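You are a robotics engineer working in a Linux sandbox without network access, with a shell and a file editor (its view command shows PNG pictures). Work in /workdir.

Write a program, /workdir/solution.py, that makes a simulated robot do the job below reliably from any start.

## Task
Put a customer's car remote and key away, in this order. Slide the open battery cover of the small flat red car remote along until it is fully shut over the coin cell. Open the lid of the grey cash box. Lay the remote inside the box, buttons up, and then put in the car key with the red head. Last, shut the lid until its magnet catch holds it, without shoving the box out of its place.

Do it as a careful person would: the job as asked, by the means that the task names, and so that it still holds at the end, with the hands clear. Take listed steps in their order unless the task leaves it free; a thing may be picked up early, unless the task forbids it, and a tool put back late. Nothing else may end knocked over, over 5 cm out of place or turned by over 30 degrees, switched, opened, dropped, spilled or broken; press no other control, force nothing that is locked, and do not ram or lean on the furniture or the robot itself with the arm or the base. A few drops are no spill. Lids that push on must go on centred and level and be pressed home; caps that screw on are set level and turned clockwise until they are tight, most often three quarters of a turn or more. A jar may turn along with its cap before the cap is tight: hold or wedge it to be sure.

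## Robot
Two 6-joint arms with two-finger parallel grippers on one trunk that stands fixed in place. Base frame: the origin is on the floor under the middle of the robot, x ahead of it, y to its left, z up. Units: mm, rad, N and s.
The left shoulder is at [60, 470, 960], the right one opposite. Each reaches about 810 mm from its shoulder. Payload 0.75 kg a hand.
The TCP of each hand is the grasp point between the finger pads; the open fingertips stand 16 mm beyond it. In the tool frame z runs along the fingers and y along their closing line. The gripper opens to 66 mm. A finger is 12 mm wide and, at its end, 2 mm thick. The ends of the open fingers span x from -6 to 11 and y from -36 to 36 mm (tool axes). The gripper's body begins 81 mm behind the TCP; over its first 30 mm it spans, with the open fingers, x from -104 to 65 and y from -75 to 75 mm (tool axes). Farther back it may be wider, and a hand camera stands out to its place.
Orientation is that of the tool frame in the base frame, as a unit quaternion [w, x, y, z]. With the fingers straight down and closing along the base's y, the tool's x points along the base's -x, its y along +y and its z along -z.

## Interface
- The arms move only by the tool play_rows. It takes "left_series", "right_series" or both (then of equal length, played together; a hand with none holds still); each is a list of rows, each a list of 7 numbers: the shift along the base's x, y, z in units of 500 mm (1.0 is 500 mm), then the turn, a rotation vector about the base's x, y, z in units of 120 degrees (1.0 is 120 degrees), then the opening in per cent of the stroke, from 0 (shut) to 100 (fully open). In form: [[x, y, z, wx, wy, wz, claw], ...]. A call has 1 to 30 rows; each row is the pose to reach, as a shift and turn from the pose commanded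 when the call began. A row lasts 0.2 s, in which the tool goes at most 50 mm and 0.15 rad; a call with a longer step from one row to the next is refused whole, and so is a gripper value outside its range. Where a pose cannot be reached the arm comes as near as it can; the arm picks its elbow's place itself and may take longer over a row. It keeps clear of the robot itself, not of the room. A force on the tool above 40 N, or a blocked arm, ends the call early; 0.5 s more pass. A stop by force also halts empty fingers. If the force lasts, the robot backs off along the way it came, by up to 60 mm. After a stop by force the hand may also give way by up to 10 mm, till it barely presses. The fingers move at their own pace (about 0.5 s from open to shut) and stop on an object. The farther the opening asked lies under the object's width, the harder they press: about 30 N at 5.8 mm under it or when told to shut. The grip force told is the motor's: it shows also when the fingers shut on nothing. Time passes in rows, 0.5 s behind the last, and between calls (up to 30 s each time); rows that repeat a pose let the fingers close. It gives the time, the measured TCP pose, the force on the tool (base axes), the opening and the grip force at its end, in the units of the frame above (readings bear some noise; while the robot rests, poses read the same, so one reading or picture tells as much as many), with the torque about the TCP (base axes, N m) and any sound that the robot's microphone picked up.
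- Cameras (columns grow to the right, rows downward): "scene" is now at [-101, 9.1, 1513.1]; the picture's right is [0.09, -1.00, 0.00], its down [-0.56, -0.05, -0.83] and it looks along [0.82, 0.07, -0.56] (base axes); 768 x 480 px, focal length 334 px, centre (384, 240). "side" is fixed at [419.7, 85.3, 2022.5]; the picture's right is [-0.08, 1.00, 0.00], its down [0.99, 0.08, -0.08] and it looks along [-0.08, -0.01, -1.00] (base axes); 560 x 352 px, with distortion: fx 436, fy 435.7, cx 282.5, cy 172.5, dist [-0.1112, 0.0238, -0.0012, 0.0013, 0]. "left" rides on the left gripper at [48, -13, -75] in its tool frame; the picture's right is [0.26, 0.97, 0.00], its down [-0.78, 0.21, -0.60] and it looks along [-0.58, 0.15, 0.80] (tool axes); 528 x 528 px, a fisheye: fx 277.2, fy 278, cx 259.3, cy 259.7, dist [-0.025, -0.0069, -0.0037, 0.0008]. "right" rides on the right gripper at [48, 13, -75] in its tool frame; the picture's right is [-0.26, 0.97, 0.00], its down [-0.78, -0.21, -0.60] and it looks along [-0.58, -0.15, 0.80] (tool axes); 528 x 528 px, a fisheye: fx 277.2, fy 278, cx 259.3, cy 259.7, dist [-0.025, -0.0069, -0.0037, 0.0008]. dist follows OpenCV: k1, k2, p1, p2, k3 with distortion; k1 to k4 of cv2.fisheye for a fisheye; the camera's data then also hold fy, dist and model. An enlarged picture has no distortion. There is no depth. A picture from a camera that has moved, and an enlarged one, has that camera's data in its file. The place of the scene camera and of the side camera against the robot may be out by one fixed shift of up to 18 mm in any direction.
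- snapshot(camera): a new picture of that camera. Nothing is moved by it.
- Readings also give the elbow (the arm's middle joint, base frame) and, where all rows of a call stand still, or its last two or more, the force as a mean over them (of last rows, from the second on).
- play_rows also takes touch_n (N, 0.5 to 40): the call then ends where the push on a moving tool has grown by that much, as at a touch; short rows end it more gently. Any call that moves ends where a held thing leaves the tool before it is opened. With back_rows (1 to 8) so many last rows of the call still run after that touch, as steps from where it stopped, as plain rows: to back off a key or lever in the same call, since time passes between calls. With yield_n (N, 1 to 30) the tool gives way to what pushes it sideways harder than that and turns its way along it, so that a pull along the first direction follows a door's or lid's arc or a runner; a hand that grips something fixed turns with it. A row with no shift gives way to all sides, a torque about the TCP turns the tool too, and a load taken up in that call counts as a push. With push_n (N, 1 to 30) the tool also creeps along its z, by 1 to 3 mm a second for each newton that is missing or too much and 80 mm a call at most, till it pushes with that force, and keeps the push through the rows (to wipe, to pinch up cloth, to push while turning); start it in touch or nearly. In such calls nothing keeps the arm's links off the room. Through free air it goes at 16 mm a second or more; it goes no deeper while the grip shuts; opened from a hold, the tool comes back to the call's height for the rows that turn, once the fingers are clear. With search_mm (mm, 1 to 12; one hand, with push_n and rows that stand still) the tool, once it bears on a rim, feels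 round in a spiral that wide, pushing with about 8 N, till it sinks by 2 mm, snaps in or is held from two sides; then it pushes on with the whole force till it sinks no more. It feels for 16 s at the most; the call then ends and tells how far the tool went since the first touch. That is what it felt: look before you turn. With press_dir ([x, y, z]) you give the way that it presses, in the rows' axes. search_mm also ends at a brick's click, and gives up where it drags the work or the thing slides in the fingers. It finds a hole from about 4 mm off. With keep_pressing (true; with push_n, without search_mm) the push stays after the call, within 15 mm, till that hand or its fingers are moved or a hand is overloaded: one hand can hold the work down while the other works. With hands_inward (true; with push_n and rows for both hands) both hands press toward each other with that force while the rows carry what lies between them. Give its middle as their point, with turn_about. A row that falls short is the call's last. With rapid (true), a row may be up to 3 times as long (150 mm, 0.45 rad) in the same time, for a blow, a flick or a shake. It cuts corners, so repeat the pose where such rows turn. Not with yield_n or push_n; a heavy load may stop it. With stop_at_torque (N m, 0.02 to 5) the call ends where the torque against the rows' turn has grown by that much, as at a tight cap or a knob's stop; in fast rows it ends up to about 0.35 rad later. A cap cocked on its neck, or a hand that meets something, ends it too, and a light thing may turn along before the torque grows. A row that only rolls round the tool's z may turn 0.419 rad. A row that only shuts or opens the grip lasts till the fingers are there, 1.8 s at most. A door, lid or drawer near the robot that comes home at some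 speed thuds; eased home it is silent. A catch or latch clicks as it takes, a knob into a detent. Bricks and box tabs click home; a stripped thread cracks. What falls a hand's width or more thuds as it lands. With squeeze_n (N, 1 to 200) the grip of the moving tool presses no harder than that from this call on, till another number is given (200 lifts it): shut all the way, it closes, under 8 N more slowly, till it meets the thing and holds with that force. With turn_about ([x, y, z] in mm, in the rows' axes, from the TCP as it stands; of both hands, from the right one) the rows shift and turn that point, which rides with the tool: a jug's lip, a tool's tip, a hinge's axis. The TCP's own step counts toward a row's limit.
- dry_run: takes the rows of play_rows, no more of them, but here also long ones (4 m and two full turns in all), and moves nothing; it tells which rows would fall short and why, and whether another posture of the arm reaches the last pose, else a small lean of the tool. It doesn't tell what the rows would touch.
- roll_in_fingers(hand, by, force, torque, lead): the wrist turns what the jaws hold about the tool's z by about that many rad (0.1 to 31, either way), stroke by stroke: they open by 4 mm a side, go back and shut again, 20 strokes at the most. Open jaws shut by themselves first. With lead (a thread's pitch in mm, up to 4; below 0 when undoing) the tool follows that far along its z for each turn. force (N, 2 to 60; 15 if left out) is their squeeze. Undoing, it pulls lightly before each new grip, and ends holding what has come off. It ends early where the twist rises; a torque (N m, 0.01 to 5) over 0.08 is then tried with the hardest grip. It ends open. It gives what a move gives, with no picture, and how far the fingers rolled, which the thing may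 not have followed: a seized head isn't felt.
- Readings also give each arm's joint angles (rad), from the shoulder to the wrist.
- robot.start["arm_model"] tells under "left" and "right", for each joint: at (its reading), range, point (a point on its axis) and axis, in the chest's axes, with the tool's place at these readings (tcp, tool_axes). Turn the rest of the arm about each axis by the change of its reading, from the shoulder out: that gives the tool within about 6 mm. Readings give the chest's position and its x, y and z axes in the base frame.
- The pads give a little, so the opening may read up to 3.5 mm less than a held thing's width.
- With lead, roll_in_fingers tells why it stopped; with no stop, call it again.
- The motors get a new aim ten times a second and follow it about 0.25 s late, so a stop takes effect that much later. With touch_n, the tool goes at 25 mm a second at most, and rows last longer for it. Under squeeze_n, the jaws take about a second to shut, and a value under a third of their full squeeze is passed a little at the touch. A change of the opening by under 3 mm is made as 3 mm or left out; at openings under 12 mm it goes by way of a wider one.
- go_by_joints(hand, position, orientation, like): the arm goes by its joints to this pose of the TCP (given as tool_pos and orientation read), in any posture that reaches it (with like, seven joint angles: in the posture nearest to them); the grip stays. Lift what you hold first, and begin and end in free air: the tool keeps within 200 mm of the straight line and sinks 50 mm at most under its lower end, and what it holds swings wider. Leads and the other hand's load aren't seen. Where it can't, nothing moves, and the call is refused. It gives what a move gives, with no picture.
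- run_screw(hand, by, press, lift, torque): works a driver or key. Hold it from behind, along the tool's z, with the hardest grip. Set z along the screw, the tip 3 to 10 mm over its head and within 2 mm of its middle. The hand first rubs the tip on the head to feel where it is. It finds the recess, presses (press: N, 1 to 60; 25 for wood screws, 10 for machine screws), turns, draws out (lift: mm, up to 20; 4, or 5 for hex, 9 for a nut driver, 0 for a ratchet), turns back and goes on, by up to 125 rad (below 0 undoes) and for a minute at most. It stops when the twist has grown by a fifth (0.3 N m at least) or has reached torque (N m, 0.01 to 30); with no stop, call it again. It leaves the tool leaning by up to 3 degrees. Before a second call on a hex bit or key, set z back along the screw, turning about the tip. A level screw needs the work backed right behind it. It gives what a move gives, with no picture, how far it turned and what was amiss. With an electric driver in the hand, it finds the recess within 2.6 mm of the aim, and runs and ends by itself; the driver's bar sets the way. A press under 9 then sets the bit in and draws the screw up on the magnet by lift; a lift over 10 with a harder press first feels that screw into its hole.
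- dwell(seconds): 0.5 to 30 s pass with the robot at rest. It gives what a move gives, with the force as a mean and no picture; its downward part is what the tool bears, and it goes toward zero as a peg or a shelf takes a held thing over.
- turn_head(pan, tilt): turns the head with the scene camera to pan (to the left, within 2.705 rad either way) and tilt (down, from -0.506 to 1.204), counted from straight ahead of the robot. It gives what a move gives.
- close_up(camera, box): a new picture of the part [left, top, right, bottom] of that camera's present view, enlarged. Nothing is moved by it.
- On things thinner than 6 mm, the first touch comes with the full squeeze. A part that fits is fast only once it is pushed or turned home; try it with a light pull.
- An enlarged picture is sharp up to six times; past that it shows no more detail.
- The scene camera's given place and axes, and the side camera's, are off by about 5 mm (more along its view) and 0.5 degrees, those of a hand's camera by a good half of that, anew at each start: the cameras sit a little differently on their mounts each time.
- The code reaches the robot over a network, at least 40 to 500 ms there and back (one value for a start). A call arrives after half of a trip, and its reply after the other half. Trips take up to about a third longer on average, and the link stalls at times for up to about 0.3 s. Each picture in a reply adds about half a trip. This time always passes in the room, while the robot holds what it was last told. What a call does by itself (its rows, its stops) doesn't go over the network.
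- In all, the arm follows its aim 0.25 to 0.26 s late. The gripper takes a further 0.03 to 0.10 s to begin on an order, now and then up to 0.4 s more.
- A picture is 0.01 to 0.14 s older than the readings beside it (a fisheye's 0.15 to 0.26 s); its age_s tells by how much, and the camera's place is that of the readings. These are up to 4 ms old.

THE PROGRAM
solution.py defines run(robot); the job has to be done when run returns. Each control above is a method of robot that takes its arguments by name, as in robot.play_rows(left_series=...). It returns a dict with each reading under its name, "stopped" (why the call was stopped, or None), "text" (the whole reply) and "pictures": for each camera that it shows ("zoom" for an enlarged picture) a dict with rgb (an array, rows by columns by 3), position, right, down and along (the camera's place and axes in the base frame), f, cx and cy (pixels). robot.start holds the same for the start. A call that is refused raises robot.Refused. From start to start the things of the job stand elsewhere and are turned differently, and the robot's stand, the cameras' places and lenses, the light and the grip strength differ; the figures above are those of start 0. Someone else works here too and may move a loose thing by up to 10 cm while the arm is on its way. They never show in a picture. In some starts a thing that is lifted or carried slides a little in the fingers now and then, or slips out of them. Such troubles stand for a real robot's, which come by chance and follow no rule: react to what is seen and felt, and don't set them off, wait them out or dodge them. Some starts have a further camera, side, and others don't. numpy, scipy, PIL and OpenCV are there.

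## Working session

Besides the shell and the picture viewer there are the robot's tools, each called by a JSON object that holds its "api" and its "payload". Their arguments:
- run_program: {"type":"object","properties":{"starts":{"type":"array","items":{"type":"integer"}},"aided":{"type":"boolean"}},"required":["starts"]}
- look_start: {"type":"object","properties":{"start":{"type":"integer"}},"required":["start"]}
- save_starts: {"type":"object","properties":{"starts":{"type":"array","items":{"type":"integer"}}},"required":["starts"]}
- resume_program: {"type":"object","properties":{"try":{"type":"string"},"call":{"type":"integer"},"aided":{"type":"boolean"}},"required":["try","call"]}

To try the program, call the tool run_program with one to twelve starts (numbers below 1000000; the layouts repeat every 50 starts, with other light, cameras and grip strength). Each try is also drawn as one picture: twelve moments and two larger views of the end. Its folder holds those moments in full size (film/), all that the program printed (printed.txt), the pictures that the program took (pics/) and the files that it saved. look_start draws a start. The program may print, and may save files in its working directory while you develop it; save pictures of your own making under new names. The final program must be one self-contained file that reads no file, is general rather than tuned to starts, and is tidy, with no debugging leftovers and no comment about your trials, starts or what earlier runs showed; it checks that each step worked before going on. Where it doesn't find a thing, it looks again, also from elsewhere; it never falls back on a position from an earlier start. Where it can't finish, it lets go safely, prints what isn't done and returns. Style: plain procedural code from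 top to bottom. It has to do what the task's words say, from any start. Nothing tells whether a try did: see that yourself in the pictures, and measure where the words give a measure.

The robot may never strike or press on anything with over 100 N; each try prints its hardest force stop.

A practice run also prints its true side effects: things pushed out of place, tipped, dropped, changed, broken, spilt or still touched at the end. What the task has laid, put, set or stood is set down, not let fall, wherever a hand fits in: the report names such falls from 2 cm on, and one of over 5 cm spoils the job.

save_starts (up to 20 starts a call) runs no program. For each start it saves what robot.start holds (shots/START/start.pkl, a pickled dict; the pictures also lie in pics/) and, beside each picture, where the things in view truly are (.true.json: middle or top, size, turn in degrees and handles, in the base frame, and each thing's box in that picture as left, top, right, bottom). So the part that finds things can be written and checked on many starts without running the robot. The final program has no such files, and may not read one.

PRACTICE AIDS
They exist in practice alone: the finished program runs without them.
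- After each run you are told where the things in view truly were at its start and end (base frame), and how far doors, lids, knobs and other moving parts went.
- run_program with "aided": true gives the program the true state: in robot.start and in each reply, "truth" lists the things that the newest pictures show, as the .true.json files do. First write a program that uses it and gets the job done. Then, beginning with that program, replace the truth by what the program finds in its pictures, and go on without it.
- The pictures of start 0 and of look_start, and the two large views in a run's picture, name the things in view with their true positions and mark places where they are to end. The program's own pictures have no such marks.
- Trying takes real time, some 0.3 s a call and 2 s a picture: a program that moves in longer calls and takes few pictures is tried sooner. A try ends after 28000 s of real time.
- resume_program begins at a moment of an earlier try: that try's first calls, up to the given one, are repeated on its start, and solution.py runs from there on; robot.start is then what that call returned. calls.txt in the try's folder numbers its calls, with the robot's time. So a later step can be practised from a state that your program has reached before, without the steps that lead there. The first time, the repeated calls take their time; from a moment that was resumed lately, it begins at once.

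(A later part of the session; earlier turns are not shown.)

```bash
cd /workdir && cat src/c_see.py src/d_find.py
```

```text
# ---------------------------------------------------------------- pictures

def project(picture, points):
    d = np.asarray(points, float) - picture["position"]
    x, y, z = d @ picture["right"], d @ picture["down"], d @ picture["along"]
    if picture.get("model") == "fisheye":
        r = np.hypot(x, y) + 1e-9
        angle = np.minimum(np.arctan2(r, z), 1.4)
        scale = angle * np.polyval([*picture["dist"][::-1], 1], angle ** 2) / r
    else:
        scale = 1 / np.maximum(z, 1)
    return np.stack([picture["cx"] + picture["f"] * x * scale,
                     picture["cy"] + picture.get("fy", picture["f"]) * y * scale], -1)


def sample(picture, image, points, outside=0.0):
    """Values of an image, which is laid out like the picture, where these points show."""
    u = project(picture, points) - 0.5
    return map_coordinates(image, [u[..., 1], u[..., 0]], order=1, cval=outside)


def blot(picture, corners):
    """Marks the part of a picture that a convex body hides."""
    points = (corners[:, None] + np.linspace(0, 1, 4)[:, None, None, None] * (corners - corners[:, None])).reshape(-1, 3)
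    points = points[(points - picture["position"]) @ picture["along"] > 5]
    if len(points):
        cv2.fillConvexPoly(picture["clear"], cv2.convexHull(project(picture, points).astype(np.int32)), 0)


def prepared(picture, camera):
    """Adds to a picture the colour measures that the searches use, and where the arms leave it clear."""
    picture = dict(picture, position=picture["position"] + (camera == "scene") * S.head_shift)
    r, g, b = gaussian_filter(picture["rgb"].astype(np.float32), (0.8, 0.8, 0)).transpose(2, 0, 1) + 8
    picture["red"] = r - (g + b) / 2
    picture["is_red"] = np.clip(((r - g - np.abs(g - b)) / r - 0.1) / 0.2, 0, 1)
    picture["light"] = np.log((r + g + b) / 3)
    picture["warm"] = gaussian_filter(np.log(r / (0.7 * g + 0.3 * b)), 0.6)
    picture["clear"] = np.ones(r.shape, np.float32)
    if picture.get("model") == "fisheye":
        rows, columns = np.indices(r.shape)
        picture["clear"][(np.hypot(columns - picture["cx"], rows - picture["cy"]) > 280) | (rows > 460)] = 0
    for hand in HANDS:
        tip, axes = read_pose(hand)
        if hand == camera:
            for side, (x0, x1, y1, z1, x2, x3, y2, z2) in itertools.product((1, -1), (
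                    (-6, 6, 3, 1, -18, 13, 19, -32), (-18, 13, 19, -32, -31, 31, 30, -70))):
                corners = vec(*itertools.product((x0, x1), (-1, y1), (z1,)), *itertools.product((x2, x3), (-1, y2), (z2,)))
                blot(picture, tip + ((corners + EY * read_width(hand) / 2) * [1, side, 1]) @ axes.T)
            continue
        middles, radii, _ = arm_balls(hand, read_joints(hand), read_width(hand))
        for middle, radius in zip(middles, radii + 16):
            if (middle - picture["position"]) @ picture["along"] > radius:
                size = 1.15 * radius * picture["f"] / norm(middle - picture["position"])
                cv2.circle(picture["clear"], tuple(int(v) for v in project(picture, middle)), int(size), 0, -1)
    return picture


def snapshot(camera):
    return prepared(S.robot.snapshot(camera=camera)["pictures"][camera], camera)


def enlarged(picture, camera, place, size):
    """A close-up of what lies within size mm of a place in the camera's present picture."""
    middle = project(picture, place)
    half = max(20, size * picture["f"] / norm(place - picture["position"]))
    limit = np.array(picture["rgb"].shape[1::-1])
    low = np.clip(middle - half, 0, limit - 40)
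    box = [int(v) for v in (*low, *np.clip(middle + half, low + 40, limit))]
    return prepared(S.robot.close_up(camera=camera, box=box)["pictures"]["zoom"], camera)


def find_fingertips(hand):
    """Where the fingertips lie in tool axes, as the hand's own camera shows them."""
    picture = S.robot.start["pictures"][hand]
    tcp, axes = read_pose(hand)
    image = gaussian_filter(picture["rgb"].astype(np.float32).mean(2), 0.7)
    corners = vec((-13.76, 2.38, -25), (-5, 0, 0), (5, 0, 0), (5, 1.66, 0), (7.64, 9.37, -15)) + EY * read_width(hand) / 2
    points, tangents = np.concatenate([line(a, b, 1.2) for a, b in zip(corners, corners[1:])], 1)
    side = np.repeat([1, -1], len(points))[:, None]
    points, tangents = np.vstack([points, points * [1, -1, 1]]), np.vstack([tangents, tangents * [1, -1, 1]])

    def shown(offset):
        return project(picture, tcp + (points + offset) @ axes.T)

    offset = vec(3, 0, 17.5)
    for reach in (30, 30, 20, 12, 6, 4, 3):
        u = shown(offset)
        normals = unit((shown(offset + 0.1 * tangents) - u)[:, ::-1] * [1, -1]) * side
        steps = np.arange(-reach, reach + 1.0)
        at = u[:, None] + steps[:, None] * normals[:, None] - 0.5
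        slope = np.gradient(map_coordinates(image, [at[..., 1], at[..., 0]], order=1), axis=1)
        index, strength = peaks(slope, 1.0)
        edges = u + (index - reach)[:, None] * normals
        offset = least_squares(lambda d: np.sum((shown(d) - edges) * normals, 1) * (strength > 6), offset,
                               loss="cauchy", f_scale=reach / 5).x
    return offset if norm(offset - vec(0, 0, 16)) < 12 else vec(0, 0, 16)


# ---------------------------------------------------------------- the shapes of the things

def ring(half_x, half_y, radius, z, x=0.0, y=0.0, n=5):
    """Points round a level rectangle with rounded corners."""
    a = np.linspace(0, np.pi / 2, n)
    quarter = np.column_stack([half_x - radius + radius * np.cos(a), half_y - radius + radius * np.sin(a), np.zeros(n)])
    return np.vstack([quarter * [i, j, 1] for i in (1, -1) for j in (1, -1)]) + [x, y, z]


def line(a, b, step):
    n = max(2, int(norm(b - a) / step))
    return a + (b - a) * (np.arange(n)[:, None] + 0.5) / n, np.tile(unit(b - a), (n, 1))


def bodies(name, lid):
    """A thing as convex bodies, each with 1 if it has the thing's colour and -1 if it stands out from it."""
    if name == "key":
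        return [(np.vstack([ring(18.5 - inset, 13 - inset, 7 - inset, z) for inset, z in ((2, 0), (0, 2), (0, 5), (2, 7))]), 1)]
    if name == "remote":
        case = np.vstack([ring(20, 40, 2, 1.6, n=2), ring(20, 40, 2, 11.4, n=2), ring(18, 38, 0, 0, n=2), ring(18, 38, 0, 13, n=2)])
        return [(case, 1)] + [(np.vstack([ring(r, r, r, z, x, -24, 9) for r, z in ((7.5, 13), (7.5, 17.2), (6.7, 18))]), -1)
                              for x in (9.5, -9.5)]
    tub, top = (np.vstack([ring(BOX_X - inset, BOX_Y - inset, 10, z) for inset, z in levels])
                for levels in (((7.5, 0), (0, 53)), ((0, 54), (2, 75), (8, 78.5), (20, LID_TOP))))
    return [(tub, 1), (on_lid(top, lid), 1)] if lid else [(np.vstack([tub, top]), 1)]


def flattened(eye, body, points):
    """Points on a picture plane that faces the body."""
    w = unit(body.mean(0) - eye)
    u = unit(np.cross(w, vec(0.3, 0.9, 0.1)))
    d = points - eye
    return (1000 * np.column_stack([d @ u, d @ np.cross(w, u)]) / np.maximum(d @ w, 1)[:, None]).astype(np.float32)


def outline(eye, body, step):
    """Points on the outline of a convex body as seen from eye, with tangents and outward normals."""
    a = body[cv2.convexHull(flattened(eye, body, body), returnPoints=False)[:, 0]]
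    sides = np.roll(a, -1, 0) - a
    lengths = norm(np.cross(sides, unit(body.mean(0) - eye))) + 1e-9
    ends = np.r_[0, np.cumsum(lengths)]
    along = np.arange(step / 2, ends[-1], step)
    k = np.searchsorted(ends, along) - 1
    points, tangents = a[k] + sides[k] * ((along - ends[k]) / lengths[k])[:, None], unit(sides[k])
    normals = unit(np.cross(tangents, points - eye))
    return points, tangents, normals * np.sign(np.sum(normals * (points - body.mean(0)), 1))[:, None]


def beside(eye, body, points, margin):
    """Which of the points show outside a convex body's outline."""
    hull = cv2.convexHull(flattened(eye, body, body))
    limit = -1000 * margin / norm(body.mean(0) - eye)
    return np.array([cv2.pointPolygonTest(hull, (float(x), float(y)), True) < limit for x, y in flattened(eye, body, points)], bool)


def facing_lock(eye):
    return norm(eye - LOCK) < 260 and unit(eye - LOCK)[1] < -0.3


def edges_of(name, eye, lid):
    """Edges to be seen from eye: points, tangents, normals, the measure that shows them, how, and if they are the lid's.

    With 1 the measure falls along the normal, with -1 it rises, with 2 it does either, and 0 is a dark line.
    """
    parts = bodies(name, lid)
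    if name != "box":
        return [(*outline(eye, body, 1.5), "red", sign, False) for body, sign in parts]
    found = []
    for number, (body, _) in enumerate(parts):
        edge = np.array(outline(eye, body, 4))
        if lid:
            edge = edge[:, beside(eye, parts[1 - number][0], edge[0], 3)]
        found.append((*edge, "warm", 1, number == 1))
    if lid:
        found.append((*found[1][:3], "light", 2, True))
    elif facing_lock(eye):
        out = about(1, np.arange(-30, 211, 10) * DEG)[..., 0]
        found += [(LOCK + LOCK_RADIUS * out, np.cross(EY, out), out, measure, 2, False) for measure in ("light", "warm")]
    for out, along, depth, half in ((EX, EY, BOX_X, 72), (-EX, EY, BOX_X, 72), (EY, EX, BOX_Y, 112), (-EY, EX, BOX_Y, 112)):
        for inset, z, lifts in ((0.3, RIM, False), (2, 75, True)) if not lid else ((0.3, RIM, False), (0.3, RIM + 1, True)):
            middle, swung = out * (depth - inset) + z * UP, about(0, -lid * lifts)
            points, tangents = line(middle - half * along, middle + half * along, 3 / max(norm(np.cross(along, unit(eye - middle))), 0.2))
            apart = (HINGE[1] - points[:, 1]) * lid > 8
            points, tangents = on_lid(points, lid * lifts), tangents @ swung.T
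            view = unit(eye - points)
            normals, facing = unit(np.cross(view, np.cross(swung[:, 2], view))), view @ swung @ out > 0.3
            if not lid:
                seen, kind = facing & ((view[:, 2] > 0.15) if lifts else (np.abs(points[:, 0]) > 40)), -lifts
            elif lid < 45 * DEG:
                seen, kind = facing & apart, -1 if lifts else 1
            else:
                seen, kind = (facing if lifts else beside(eye, parts[1][0], points, 3)) & apart, 2
            found.append((points[seen], tangents[seen], normals[seen], "light", kind, lifts))
    return found


# ---------------------------------------------------------------- finding the things

def peaks(profiles, weight):
    """Place and height of the highest peak in each row."""
    j = np.argmax((profiles * weight)[:, 1:-1], 1) + 1
    a, b, c = (profiles[np.arange(len(j)), j + k] for k in (-1, 0, 1))
    return j + np.clip(0.5 * (a - c) / np.minimum(a - 2 * b + c, -1e-9), -1, 1), b


def match_edge(picture, place, axes, edge, reach):
    """Looks for an edge within reach mm of where it should show. Gives the points that were found,
    their pixels, their normals scaled to mm, which are the lid's, and how many points were in view."""
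    points, tangents, normals, measure, kind, lifts = edge
    world = points @ axes.T + place
    u = project(picture, world)
    across = unit((project(picture, world + 0.1 * tangents @ axes.T) - u)[:, ::-1] * [1, -1])
    scale = 10 * np.sum(across * (project(picture, world + 0.1 * normals @ axes.T) - u), 1)
    across, scale = across * np.sign(scale)[:, None], np.abs(scale) + 1e-6
    span = (np.clip(reach * scale, 1, 60) + 2)[:, None]
    steps = np.arange(-int(span.max()), int(span.max()) + 1.0)
    at = (u[:, None] + steps[:, None] * across[:, None] - 0.5).transpose(2, 0, 1)[::-1]
    values = map_coordinates(picture[measure], at, order=1, mode="nearest")
    clear = map_coordinates(picture["clear"], at, order=0) > 0
    slope = np.gradient(values, axis=1)
    response = {1: -slope, -1: slope, 2: np.abs(slope), 0: gaussian_filter1d(values, 1.2, 1, order=2, mode="nearest")}[kind]
    index, strength = peaks(response * clear, np.exp(-0.5 * (steps / span) ** 2) * (np.abs(steps) < span))
    seen = clear[:, len(steps) // 2]
    faint = {"red": 1.0, "warm": 0.009, "light": 0.035 if kind else 0.013}[measure] * 280 / picture["f"]
    good = seen & (strength > max(faint, 0.3 * np.percentile(strength[seen], 80))) if seen.any() else seen
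    pixels = u + (index + steps[0])[:, None] * across
    return points[good], pixels[good], (across / np.minimum(scale, 3)[:, None])[good], np.full(good.sum(), lifts), seen.sum()


def fit(picture, name, place, axes, reaches, spread, pivot, lid=0.0):
    """Fits a thing's edges to a picture. Spread tells how far it may shift and turn about the pivot.

    Gives its pose, the share of its edges in view that were found in place, and the angle of a lid that is ajar.
    """
    def posed(change):
        rotation = turn(change[3:6])
        return pivot + rotation @ (place - pivot) + change[:3], rotation @ axes

    def misses(change):
        p, a = posed(change)
        return np.sum((project(picture, on_lid(points, (lid + change[6] - angle) * lifts) @ a.T + p) - pixels) * normals, 1)

    change, spread = np.zeros(7), np.r_[spread, 0.06 if 0 < lid < LID_STOP else 1e-6]
    for reach in reaches:
        (p, a), angle = posed(change), lid and max(lid + change[6], 2 * DEG)
        found = [match_edge(picture, p, a, edge, reach)
                 for edge in edges_of(name, (picture["position"] - p) @ a, angle) if len(edge[0])]
        points, pixels, normals, lifts = (np.concatenate([part[i] for part in found]) for i in range(4))
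        for _ in range(4):
            miss = misses(change)
            slope = np.column_stack([(misses(change + 1e-4 * d) - miss) / 1e-4 for d in np.eye(7)])
            weight = 1 / (reach ** 2 / 4 + 4 * miss ** 2)
            change -= np.linalg.solve(slope.T @ (slope * weight[:, None]) + np.diag(spread ** -2),
                                      slope.T @ (weight * miss) + change / spread ** 2)
    quality = np.sum(np.abs(misses(change)) < 0.7 * reaches[-1]) / max(40, sum(part[4] for part in found))
    return (*posed(change), quality, lid + change[6])


def search(picture, name, middle, half, lid=0.0, yaws=np.arange(0, 360, 10) * DEG):
    """The upright pose within half (x, y) of middle in which a thing's colour best fills its outline, and a score."""
    cell, level, border, size = (4.0, 45.0, 4, 65) if name == "box" else (1.5, HEIGHT[name], 4, 42)
    counts = (np.asarray(half) / cell).astype(int) + size
    grid = np.stack(np.meshgrid(np.arange(-counts[0], counts[0] + 1), np.arange(-counts[1], counts[1] + 1), [0]), -1)
    points = middle + cell * grid[:, :, 0] + level * UP
    clear = sample(picture, picture["clear"], points)
    if name == "box":
        warm = sample(picture, picture["warm"], points)
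        warm -= np.percentile(warm[clear > 0.5], 25) if np.any(clear > 0.5) else 0
        colour = np.clip(np.minimum(warm - 0.06, 0.55 - warm) / 0.1, 0, 1)
    else:
        colour = sample(picture, picture["is_red"], points)
        if name == "key" and "remote" in S.things:
            place, axes = S.things["remote"]
            colour[np.all(np.abs((points - place) @ axes)[..., :2] < (24, 44), -1)] = 0

    def share(mask):
        filled, seen = (cv2.matchTemplate(image.astype(np.float32), mask, cv2.TM_CCORR) for image in (colour * clear, clear))
        return (filled + 0.04 * mask.sum()) / (seen + 0.1 * mask.sum() + 1e-6)

    eye, best = picture["position"] - middle, (-np.inf, None, None)
    for yaw in yaws:
        masks = {sign: np.zeros((2 * size + 1, 2 * size + 1), np.float32) for sign in (1, -1)}
        for body, sign in bodies(name, lid):
            rays = body @ about(2, yaw).T - eye
            flat = eye[:2] + rays[:, :2] * (level - eye[2]) / np.minimum(rays[:, 2:], -20)
            cv2.fillConvexPoly(masks[sign], cv2.convexHull(np.round(flat / cell + size).astype(np.int32)), 1)
        around = cv2.dilate(masks[1], np.ones((3, 3)), iterations=border) - masks[1]
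        within = masks[1] if name == "box" else masks[1] - cv2.erode(masks[1], np.ones((3, 3)), iterations=border)
        score = share(within * (1 - masks[-1])) - share(around)
        if masks[-1].any():
            score = score * (1 - 0.25 * share(masks[-1]))
        row, column = np.unravel_index(np.argmax(score), score.shape)
        if score[row, column] > best[0]:
            best = (score[row, column], points[row + size, column + size] - level * UP, about(2, yaw))
    return best[1], best[2], best[0]


def shades(picture, place, axes, points):
    world = place + points @ axes.T
    return np.stack([sample(picture, picture["light"], world), 3 * sample(picture, picture["warm"], world)], -1)


def stands_out(picture, place, axes, points, reference):
    """How much these points of a thing differ in shade from the reference points."""
    if sample(picture, picture["clear"], place + np.vstack([points, reference]) @ axes.T).mean() < 0.9:
        return 0.0
    plain = np.median(shades(picture, place, axes, reference), 0)
    return np.mean(norm(shades(picture, place, axes, points) - plain)) - np.mean(norm(shades(picture, place, axes, reference) - plain))


def frontness(picture, place, axes):
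    """Above 0 if the shut box's -y wall bears the tab and the lock, below 0 if it bears the hinges."""
    eye = (picture["position"] - place) @ axes

    def feature(spans, plain, heights):
        best = 0.0
        for y, z in heights:
            points, reference = (vec(*[(side * x, y, z) for a, b in xs for x in range(a, b, 2) for side in (1, -1)])
                                 for xs in (spans, plain))
            if eye[1] < -BOX_Y - 0.15 * eye[2] or beside(eye, bodies("box", 0)[0][0], points, 0.5).all():
                best = max(best, stands_out(picture, place, axes, points, reference))
        return best

    wall = ((39, 47), (95, 109))
    tab = feature(((0, 30),), wall, ((-88, 57), (-90, 60), (-87, 63)))
    lock = feature(((0, 8),), ((18, 34),), ((-84, 28), (-84, 33), (-84, 38)))
    return max(tab, lock) - feature(((55, 85),), wall, ((-87, 52), (-88, 55), (-86, 57)))


def lock_offset(picture, place, axes):
    """How far along the front wall the round lock shows from where it should. None if it isn't seen."""
    x, z = combinations(np.arange(-45, 46), np.arange(-6, 7))
    out = about(1, np.arange(0, 360, 15) * DEG)[..., 0]
    inner, outer = (LOCK + np.column_stack([x, 0 * x, z])[:, None] + (LOCK_RADIUS + more) * out for more in (-2, 2))
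    clear = np.minimum(*(sample(picture, picture["clear"], place + ring @ axes.T) for ring in (inner, outer))) > 0.9
    contrast = np.minimum(norm(shades(picture, place, axes, inner) - shades(picture, place, axes, outer)), 0.2)
    score = np.sum(contrast * clear, 1) / (clear.sum(1) + 3)
    return x[np.argmax(score)] if score.max() > 0.135 else None


def bladeness(picture, place, axes):
    """How plainly a blade runs from the key's head along its x."""
    blade, left, right = (line(vec(24, y, 3.5), vec(54, y, 3.5), 1)[0] for y in (0, 10, -10))
    return min(stands_out(picture, place, axes, blade, side) for side in (left, right))


# ---------------------------------------------------------------- looking for the things

def bench_front(picture):
    """How far ahead of the robot the bench's top begins: where it first darkens on the way to the robot."""
    x, y = np.meshgrid(np.arange(400, 180, -2.0), np.arange(-450, 451, 10.0), indexing="ij")
    light = sample(picture, picture["light"], np.stack([x, y, BENCH + 0 * x], -1))
    drop = np.median(light[:-4] - light[4:], 1)
    first = np.argmax(drop > 0.3 * min(drop.max(), 0.2))
    return x[first + np.argmax(drop[first:first + 4]) + 2, 0]


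def the_right_way(picture, name, place, axes):
    """Of a pose and its half turn, the one with the box's tab or the key's blade on the proper side."""
    measure = frontness if name == "box" else bladeness
    return max((axes, axes @ about(2, np.pi)), key=lambda a: measure(picture, place, a))


def find(picture, camera, name):
    """Looks for a thing all over the bench and notes its pose. False if the picture doesn't show it."""
    known = name == "box" and name in S.things
    if known:
        yaws = yaw_of(S.things[name][1]) + np.arange(-30, 31, 5) * DEG
        place, axes, score, lid = max(((*search(picture, name, S.things[name][0], (110, 110), lid, yaws), lid)
                                       for lid in (0.0, LID_STOP)), key=lambda found: found[2])
    else:
        place, lid = search(picture, name, vec(490, 80, BENCH), (230, 500))[0], 0.0
        place, axes, score = search(picture, name, place, (30, 30))
    if score < 0.4:
        return False
    close = enlarged(picture, camera, place + (50 * UP if name == "box" else 0), 220 if name == "box" else 75)
    reaches = (12, 8, 6, 4, 3) if name == "box" else (4, 3, 2, 2)
    place, axes, quality, _ = fit(close, name, place, axes, reaches, vec(20, 20, 3, 0.01, 0.01, 0.2), place, lid)
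    if quality < 0.45:
        return False
    if name != "remote" and not known:
        axes = the_right_way(close, name, place, axes)
    S.things[name] = (vec(*place[:2], BENCH), about(2, yaw_of(axes)))
    if name == "box":
        S.lid = lid
    return True


def survey(names):
    """Finds things with the head's camera, or failing that with those of the hands from several places."""
    for hand in HANDS:
        go_home(hand)
    missing = list(names)
    for camera, spot in (("scene", None), ("left", None), ("right", None), ("left", (380, 200)), ("right", (380, -200))):
        if spot:
            travel(camera, joints_for(camera, vec(*spot, BENCH + 290), tool_axes(vec(0.3, 0, -1), EY)), STROKE)
        picture = snapshot(camera)
        if camera == "scene":
            S.view, S.front = picture, bench_front(picture)
        missing = [name for name in missing if not find(picture, camera, name)]
        if spot:
            go_home(camera)
        if not missing:
            return
    raise Stuck("the " + " and the ".join(missing) + " can't be seen")


def best_fit(picture, place, axes, spread, tip, lid):
    """Fits the box from many poses scattered round the one given, and then round the best that were found."""
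    def rank(found):
        rotation = found[1] @ axes.T
        change = np.r_[found[0] - tip - rotation @ (place - tip), rotvec_of(rotation)]
        return 0.006 * np.sum((change / spread) ** 2) - found[2]

    fits = [fit(picture, "box", place, axes, (14, 10, 7, 5, 3, 2), spread, tip, lid)]
    for count, parents, scatter, reaches in ((24, 0, 1.0, (12, 8, 5, 3, 2)), (12, 4, 0.6, (7, 5, 3, 2)), (6, 2, 0.3, (4, 3, 2, 2))):
        seeds = fits[:parents] or [(place, axes, 0, lid)]
        for (p, a, _, angle), change in zip(itertools.cycle(seeds), scatter * spread * S.chance.normal(size=(count, 6))):
            p, a = tip + turn(change[3:]) @ (p - tip) + change[:3], turn(change[3:]) @ a
            fits.append(fit(picture, "box", p, a, reaches, spread, tip, angle if 0 < lid < LID_STOP else lid))
        fits.sort(key=rank)
    return fits[0]


def sight(hand, name, within=0, lid=0.0):
    """Corrects the frame that a hand works in by its own camera, and gives the picture.

    The thing is sought within so many mm, or else taken to be nearly in place. None if it isn't there.
    """
    picture, tip, tilt = snapshot(hand), read_tip(hand), S.tilt[hand]
    place, axes = S.frame[hand]
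    spread = vec(12, 12, 8, 0.05, 0.05, 0.07) if within else vec(5, 5, 3, 0.025, 0.025, 0.04)
    if within > 35 or within and name != "box":
        turns = np.arange(-20, 21, 5) if name == "box" else np.arange(0, 360, 10)
        place, axes, score = search(picture, name, place, (within, within), lid, yaw_of(axes) + turns * DEG)
        if score < 0.3:
            return None
    place, axes = tip + tilt @ (place - tip), tilt @ axes
    if name == "box":
        place, axes, quality, picture["lid"] = best_fit(picture, place, axes, spread, tip, lid)
    else:
        place, axes, quality, _ = fit(picture, name, place, axes, (6, 4, 3, 2, 1, 1), spread, tip)
    picture["pose"], picture["quality"] = (place, axes), quality
    if quality < (0.4 if name == "box" else 0.5):
        return None
    if name == "box" and not lid and facing_lock((picture["position"] - place) @ axes):
        offset = lock_offset(picture, place, axes)
        if offset is not None:
            place, axes = fit(picture, name, place + offset * axes[:, 0], axes, (4, 3, 2, 2), spread, tip)[:2]
    if name == "key" and within:
        axes = the_right_way(picture, name, place, axes)
    S.tilt[hand] = tilt = turn(np.cross(UP, axes[:, 2]))
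    S.frame[hand] = (tip + (place - tip) @ tilt, about(2, yaw_of(tilt.T @ axes)))
    return picture


def arrive(hand, name, tip, axes, width, lid=0.0):
    """Brings a hand to a pose near a thing and sights it. False if it is gone from where it was."""
    if not approach(hand, name, tip, axes, width) or sight(hand, name, 30 if name == "box" else 50, lid) is None:
        return False
    return abs(yaw_of(S.things[name][1].T @ S.frame[hand][1])) < 20 * DEG


def align_head_camera():
    """Each hand looks down at the box, which shows how far the head's camera is out against the arms."""
    survey(("box",))
    place, axes = S.things["box"]
    shifts = []
    for hand in HANDS:
        onward = unit((place - SHOULDER[hand]) * (1, 1, 0))
        back = max(50, norm((place - SHOULDER[hand])[:2]) - 530)
        pose = tool_axes(0.55 * onward - UP, np.cross(UP, onward))
        approach(hand, "box", (200 * UP - back * onward) @ axes, axes.T @ pose, STROKE)
        if sight(hand, "box", 50) is not None:
            shifts.append((S.frame[hand][0] - place) * (1, 1, 0))
        go_home(hand)
    if shifts:
        S.head_shift = np.mean(shifts, 0)
    S.box_home = (place + S.head_shift, axes)
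```

```bash
cd /workdir && cat src/e_1move.py src/e_2cover.py
```

```text
# ---------------------------------------------------------------- ways of handling a thing

def ways_at(point, axes, width, cost):
    """Ways of setting the fingertips on a point of a thing, one for each of the axes.

    The fingertips' lowest corner comes to the point; away is the direction in which the hand comes and goes.
    """
    return SimpleNamespace(tips=point + np.clip(axes[:, 2:, 0] * 40, -5, 5) * axes[..., 0], axes=axes, width=width,
                           away=UP - axes[..., 2] * (0.4, 0.4, 0), cost=cost)


def grips(name):
    """Ways to grip a thing across its width, or the box by the handle on its lid."""
    flip, lean = combinations((1, -1), np.arange(-45, 46, 7.5) * DEG)
    axes = tool_axes(-UP, flip[:, None] * (EX if name == "remote" else EY)) @ about(1, lean)
    return ways_at((1 + LID_TOP * (name == "box")) * UP, axes, WIDTH[name] + 16, lean ** 2)


def presses(name):
    """Ways to press on a thing's top with shut fingers."""
    swing, lean, roll = combinations(np.arange(0, 360, 30) * DEG, vec(5, 25, 42) * DEG, np.arange(0, 360, 90) * DEG)
    axes = about(2, swing) @ about(1, lean) @ tool_axes(-UP, EY) @ about(2, roll)
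    return ways_at(vec(0, -55, LID_TOP) if name == "box" else HEIGHT[name] * UP, axes, 0, lean ** 2)


def pinches():
    """Ways to pinch the battery cover along the remote, with the finger at the remote's end a little lower."""
    flip, lean = combinations((1, -1), np.arange(-40, 41, 10) * DEG)
    axes = about(1, lean) @ about(0, -7 * DEG) @ tool_axes(-UP, flip[:, None] * EY)
    return ways_at(vec(0, 22, 10), axes, 50, 3 * lean ** 2)


def way_costs(name, ways, places, turns, lid):
    """The cost of each hand, pose of a thing and way of handling it."""
    path = ways.tips[:, None] + vec(0, 40, CARRY)[:, None] * ways.away[:, None]
    tips = places[:, None, None] + apply(turns[:, None, None], path)
    axes = turns[:, None, None] @ ways.axes[:, None]
    obstacles = blocks(lid, without=(name,))
    return np.array([path_cost(hand, joints_for(hand, tips, axes), ways.width, obstacles, touching=20) + ways.cost
                     for hand in HANDS])


def cheapest(ways, cost, places, turns):
    """The plan with the least of these costs by hand, pose and way."""
    side, pose, way = np.unravel_index(np.argmin(varied(cost)), cost.shape)
    return SimpleNamespace(cost=cost[side, pose, way], hand=HANDS[side], tip=ways.tips[way], axes=ways.axes[way],
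                           away=ways.away[way], place=places[pose], turn=turns[pose])


def present_pose(name):
    return S.things[name][0][None], S.things[name][1][None]


def footprint(name, places, turns, wider=0):
    middle, half = BLOCK[name]
    spread = vec(*itertools.product(np.linspace(-1, 1, 5), np.linspace(-1, 1, 5), (0,)))
    return places[:, None] + apply(turns[:, None], middle + spread * (vec(*half) + wider))


def room_for(name, places, turns):
    return gap_to(footprint(name, places, turns), blocks(without=(name,))).min(1)


def bare(name, places, turns):
    """In which of these poses a thing would lie on bare bench, as the head's camera shows it."""
    points = footprint(name, places, turns, 14)
    warm = sample(S.view, S.view["warm"], points)
    strip = vec(*itertools.product(S.front + np.arange(20, 120, 20), range(-450, 450, 20), (BENCH,)))
    bench = np.median(sample(S.view, S.view["warm"], strip))
    known = gap_to(points, blocks()[1:]) < 22
    return (np.mean((np.abs(warm - bench) > 0.12) & ~known, 1) < 0.1) & (points[..., 0].min(1) > S.front + 6)


# ---------------------------------------------------------------- dragging and carrying

def press_on(name, plan, force):
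    hand = plan.hand
    if not arrive(hand, name, plan.tip + 95 * plan.away, plan.axes, STROKE):
        return False
    move(hand, [(plan.tip + 30 * plan.away, plan.axes, 0)], 10, hold=2)
    sight(hand, name)
    move(hand, [(plan.tip + 8 * UP, plan.axes, 0)], 6)
    return move(hand, [(plan.tip - 2 * UP, plan.axes, 0)], 3, -force * UP)


def drag(name, plan):
    """Slides a thing over the bench under the shut fingertips."""
    hand, (place, axes) = plan.hand, S.things[name]
    by = (plan.place - place) @ axes
    if not press_on(name, plan, 5):
        return False
    move(hand, [(in_frame(hand)[0] + by, plan.axes, 0)], 3, 1.3 * unit(by) - 5 * UP)
    stay(hand, 0, 3)
    return shift(hand, 60 * plan.away, 10)


def touch_down(hand, tip, axes, width, force):
    """Lowers the fingertips to a pose, and on past it till they sink no further."""
    for deeper in (4, 12, 20):
        move(hand, [(tip - deeper * UP, axes, width)], 3, -force * UP)
        if in_frame(hand)[0][2] > tip[2] - deeper:
            return


def holds(hand, name):
    return abs(read_width(hand) - WIDTH[name] + 1) < 5


def take_hold(name, plan):
    """Lowers the fingertips round a thing till they touch down, and grips it."""
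    hand, tip, axes, away = plan.hand, plan.tip, plan.axes, plan.away
    wide = min(WIDTH[name] + 22, STROKE)
    if not arrive(hand, name, tip + 95 * away, axes, STROKE):
        return False
    move(hand, [(tip + 35 * away, axes, wide)], 12)
    if sight(hand, name) is None and name != "box":
        return False
    move(hand, [(tip + 10 * UP, axes, wide)], 6)
    touch_down(hand, tip, axes, wide, 2)
    stay(hand, wide, 1, -1 * UP)
    stay(hand, max(WIDTH[name] - 10, 0), 6, -1 * UP)
    return holds(hand, name)


def move_box(place, axes):
    """Takes some of the shut box's weight by its handle, and slides it to a pose."""
    ways, (start, start_axes) = grips("box"), S.things["box"]
    cost = way_costs("box", ways, np.array([start, place]), np.array([start_axes, axes]), 0.0).sum(1, keepdims=True)
    plan = cheapest(ways, cost, place[None], axes[None])
    hand, by, turned = plan.hand, (place - start) @ start_axes, start_axes.T @ axes
    if take_hold("box", plan):
        tip, tool = in_frame(hand)
        goal = aim = by + turned @ tip
        for _ in range(3):
            move(hand, [(aim, turned @ tool, 0)], 3, 5 * UP + 2.5 * unit(goal - in_frame(hand)[0]), turn_step=0.03)
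            missed = (goal - in_frame(hand)[0]) * (1, 1, 0)
            if norm(missed) < 3:
                break
            aim = aim + 0.7 * missed
        stay(hand, 0, 2)
    let_go()
    survey(("box",))


def carry(name, plan):
    """Picks a thing up, carries it and sets it down by touch. True if it is then seen in its new place."""
    hand, tip, axes, away = plan.hand, plan.tip, plan.axes, plan.away
    if not take_hold(name, plan):
        return False
    tight = S.command[hand][2]
    offset = S.frame[hand][0] - S.things.pop(name)[0]
    points = footprint(name, np.zeros((1, 3)), np.eye(3)[None])[0, ::2]
    S.load[hand] = np.column_stack([(points - tip) @ axes, np.full(len(points), HEIGHT[name] / 2 + 4)])
    move(hand, [(tip + 15 * UP, axes, tight), (tip + CARRY * away, axes, tight)], 10, NO_FORCE)
    box_place, box_axes = S.things["box"]
    place, turned = (plan.place - box_place) @ box_axes, box_axes.T @ plan.turn
    tip, axes, away = place + turned @ tip, turned @ axes, turned @ away
    if not holds(hand, name) or not approach(hand, "box", tip + CARRY * away, axes, tight) or not holds(hand, name):
        return False
    if place[2] < 1 or sight(hand, "box", 30, S.lid) is None:
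        S.frame[hand] = (box_place + offset, box_axes)
    move(hand, [(tip + 65 * away, axes, tight), (tip + 14 * away, axes, tight)], 8, NO_FORCE)
    touch_down(hand, tip, axes, tight, 3)
    stay(hand, WIDTH[name] + 14, 5, -1 * UP)
    S.load[hand] = NO_LOAD
    shift(hand, 70 * away, 10)
    seen_place, seen_axes = S.frame[hand]
    S.frame[hand] = (seen_place + seen_axes @ place, seen_axes @ turned)
    if sight(hand, name, 35) is None:
        return False
    at = box_place + box_axes @ ((S.frame[hand][0] - seen_place) @ seen_axes)
    S.things[name] = (vec(*at[:2], plan.place[2]), box_axes @ seen_axes.T @ S.frame[hand][1])
    return True


def spare_poses(name):
    """Poses to which a thing may be carried on its way: along the bench's front, or on the shut lid."""
    x, y, yaw = combinations(S.front + vec(45, 70, 100), np.arange(-400, 401, 40), np.arange(0, 360, 30) * DEG)
    places, turns = np.column_stack([x, y, BENCH + 0 * x]), about(2, yaw)
    box_place, box_axes = S.things["box"]
    outside = np.any(np.abs((places - box_place) @ box_axes)[:, :2] > (BOX_X, BOX_Y), 1)
    free = outside & (room_for(name, places, turns) > 20) & bare(name, places, turns)
    if S.lid:
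        return places[free], turns[free]
    x, y, yaw = combinations((-45, 0, 45), (-42, 42), (0, np.pi))
    return (np.vstack([places[free], box_place + np.column_stack([x, y, LID_TOP + 0 * x]) @ box_axes.T]),
            np.vstack([turns[free], box_axes @ about(2, yaw + (name == "remote") * np.pi / 2)]))


def dragged_poses(name):
    """The thing's present pose, and those to which it could be dragged from there."""
    place, axes = S.things[name]
    way, far = combinations(np.arange(0, 360, 30) * DEG, (30, 55, 80))
    by, turns = far[:, None] * about(2, way)[..., 0], np.tile(axes, (len(way), 1, 1))
    least = min(room_for(name, *present_pose(name))[0], 10)
    free = np.all([(room_for(name, place + k * by, turns) > least - 1) & bare(name, place + k * by, turns) for k in (0.3, 0.6, 1)], 0)
    free &= place[2] < BENCH + 1
    return np.vstack([place, place + by[free]]), np.vstack([axes[None], turns[free]])


def plan_detour(name, onward):
    """The first move (drag or carry, and its plan) that brings a thing to a much better place, or None.

    Onward gives the cost of what is to be done with the thing for any of its poses.
    """
    if S.things[name][0][2] < BENCH + 1 and onward(*present_pose(name))[0] < 1.5 * DETOUR:
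        return None
    near = dragged_poses(name)
    places, turns = (np.vstack(pair) for pair in zip(near, spare_poses(name)))
    value = onward(places, turns) + 1000 * (places[:, 2] > BENCH + 1)
    stay_put = value[0]
    gripped = way_costs(name, grips(name), places, turns, S.lid)
    for _ in range(2):
        value = np.minimum(value, DETOUR + (gripped + (gripped + value[:, None]).min(1, keepdims=True)).min((0, 2)))
    value += 0.004 * norm(places - places[0])
    value[0] = np.inf
    pressed = way_costs(name, presses(name), *near, S.lid)
    moves = ((carry, cheapest(grips(name), gripped[:, :1] + gripped + value[:, None], places, turns)),
             (drag, cheapest(presses(name), pressed[:, :1] + pressed + value[:len(near[0]), None], *near)))
    action, plan = min(moves, key=lambda pair: pair[1].cost)
    return (action, plan) if plan.cost + DETOUR < stay_put else None


def put_within_reach(name, onward):
    """Moves a thing out of a place where it is cramped or too far from the hand that needs it."""
    for _ in range(5):
        detour = plan_detour(name, onward)
        if detour is None:
            return
        action, plan = detour
        done = action(name, plan)
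        if not done:
            let_go()
        survey(("box",) if done and action is carry else ("box", name))


# ---------------------------------------------------------------- the battery cover

def cover_gap(close, place, axes):
    """How many mm the cover stands open, told by the dark lines of its rear edge and of its three ribs."""
    place, axes = fit(close, "remote", place, axes, (2, 1, 1), vec(2, 2, 2, 0.02, 0.02, 0.02), place)[:2]
    along, gaps = np.arange(-22, 42, 0.1), np.arange(-2, 27, 0.1)
    x, y = np.meshgrid(np.arange(-7, 7.1, 0.5), along)
    shade = sample(close, close["light"], place + np.stack([x, y, 14.5 + 0 * x], -1) @ axes.T).mean(1)
    lines = np.tanh(gaussian_filter1d(shade, 4.5, order=2) / 0.0007)
    edge, *ribs = (sign * np.interp(at - gaps, along, lines)
                   for at, sign in ((8.9, 1), (27.6, 1), (29.1, -1), (30.65, 1), (32.15, -1), (33.7, 1)))
    plain = np.abs([np.interp(at - gaps, along, lines) for at in np.arange(12, 25, 0.5)]).mean(0)
    return gaps[np.argmax(edge + np.mean(ribs, 0) - plain)]


def shut_cover():
    """Slides the cover up to its detent with a fingertip, then pinches it home against the remote's end."""
    survey(("box", "remote", "key"))
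    put_within_reach("remote", lambda *poses: way_costs("remote", pinches(), *poses, 0.0).min((0, 2)))
    plan = cheapest(pinches(), way_costs("remote", pinches(), *present_pose("remote"), 0.0), *present_pose("remote"))
    hand = plan.hand

    def pose(y, z, width):
        return plan.tip + vec(0, y - 22, z - 10) + max(z - 25, 0) * (plan.away - UP), plan.axes, width

    if not arrive(hand, "remote", *pose(10, 105, STROKE)):
        return False
    for _ in range(5):
        move(hand, [pose(15, 55, STROKE)], 12)
        picture = sight(hand, "remote", 60)
        if picture is None:
            return False
        gap = cover_gap(enlarged(picture, hand, picture["pose"][0] + 13 * UP, 55), *picture["pose"])
        if gap < 1.5:
            shift(hand, 40 * plan.away, 15)
            return True
        if gap > 8:
            move(hand, [pose(24 - gap, 30, 0)], 6, hold=3)
            if sight(hand, "remote") is None:
                return False
            move(hand, [pose(24 - gap, 20, 0)], 4)
            move(hand, [pose(24 - gap, 15, 0)], 2, -5 * UP)
            move(hand, [pose(23, 15, 0)], 3, -5 * UP)
        else:
            move(hand, [pose(22, 28, 50)], 6)
            if sight(hand, "remote") is None:
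                return False
            move(hand, [pose(22, 17, 50)], 4)
            move(hand, [pose(22, 10, 50)], 2, -4 * UP)
            stay(hand, 50, 1, -5 * UP)
            stay(hand, 22, 8, -5 * UP)
            stay(hand, 46, 3)
        shift(hand, 25 * UP, 8)
    return False
```

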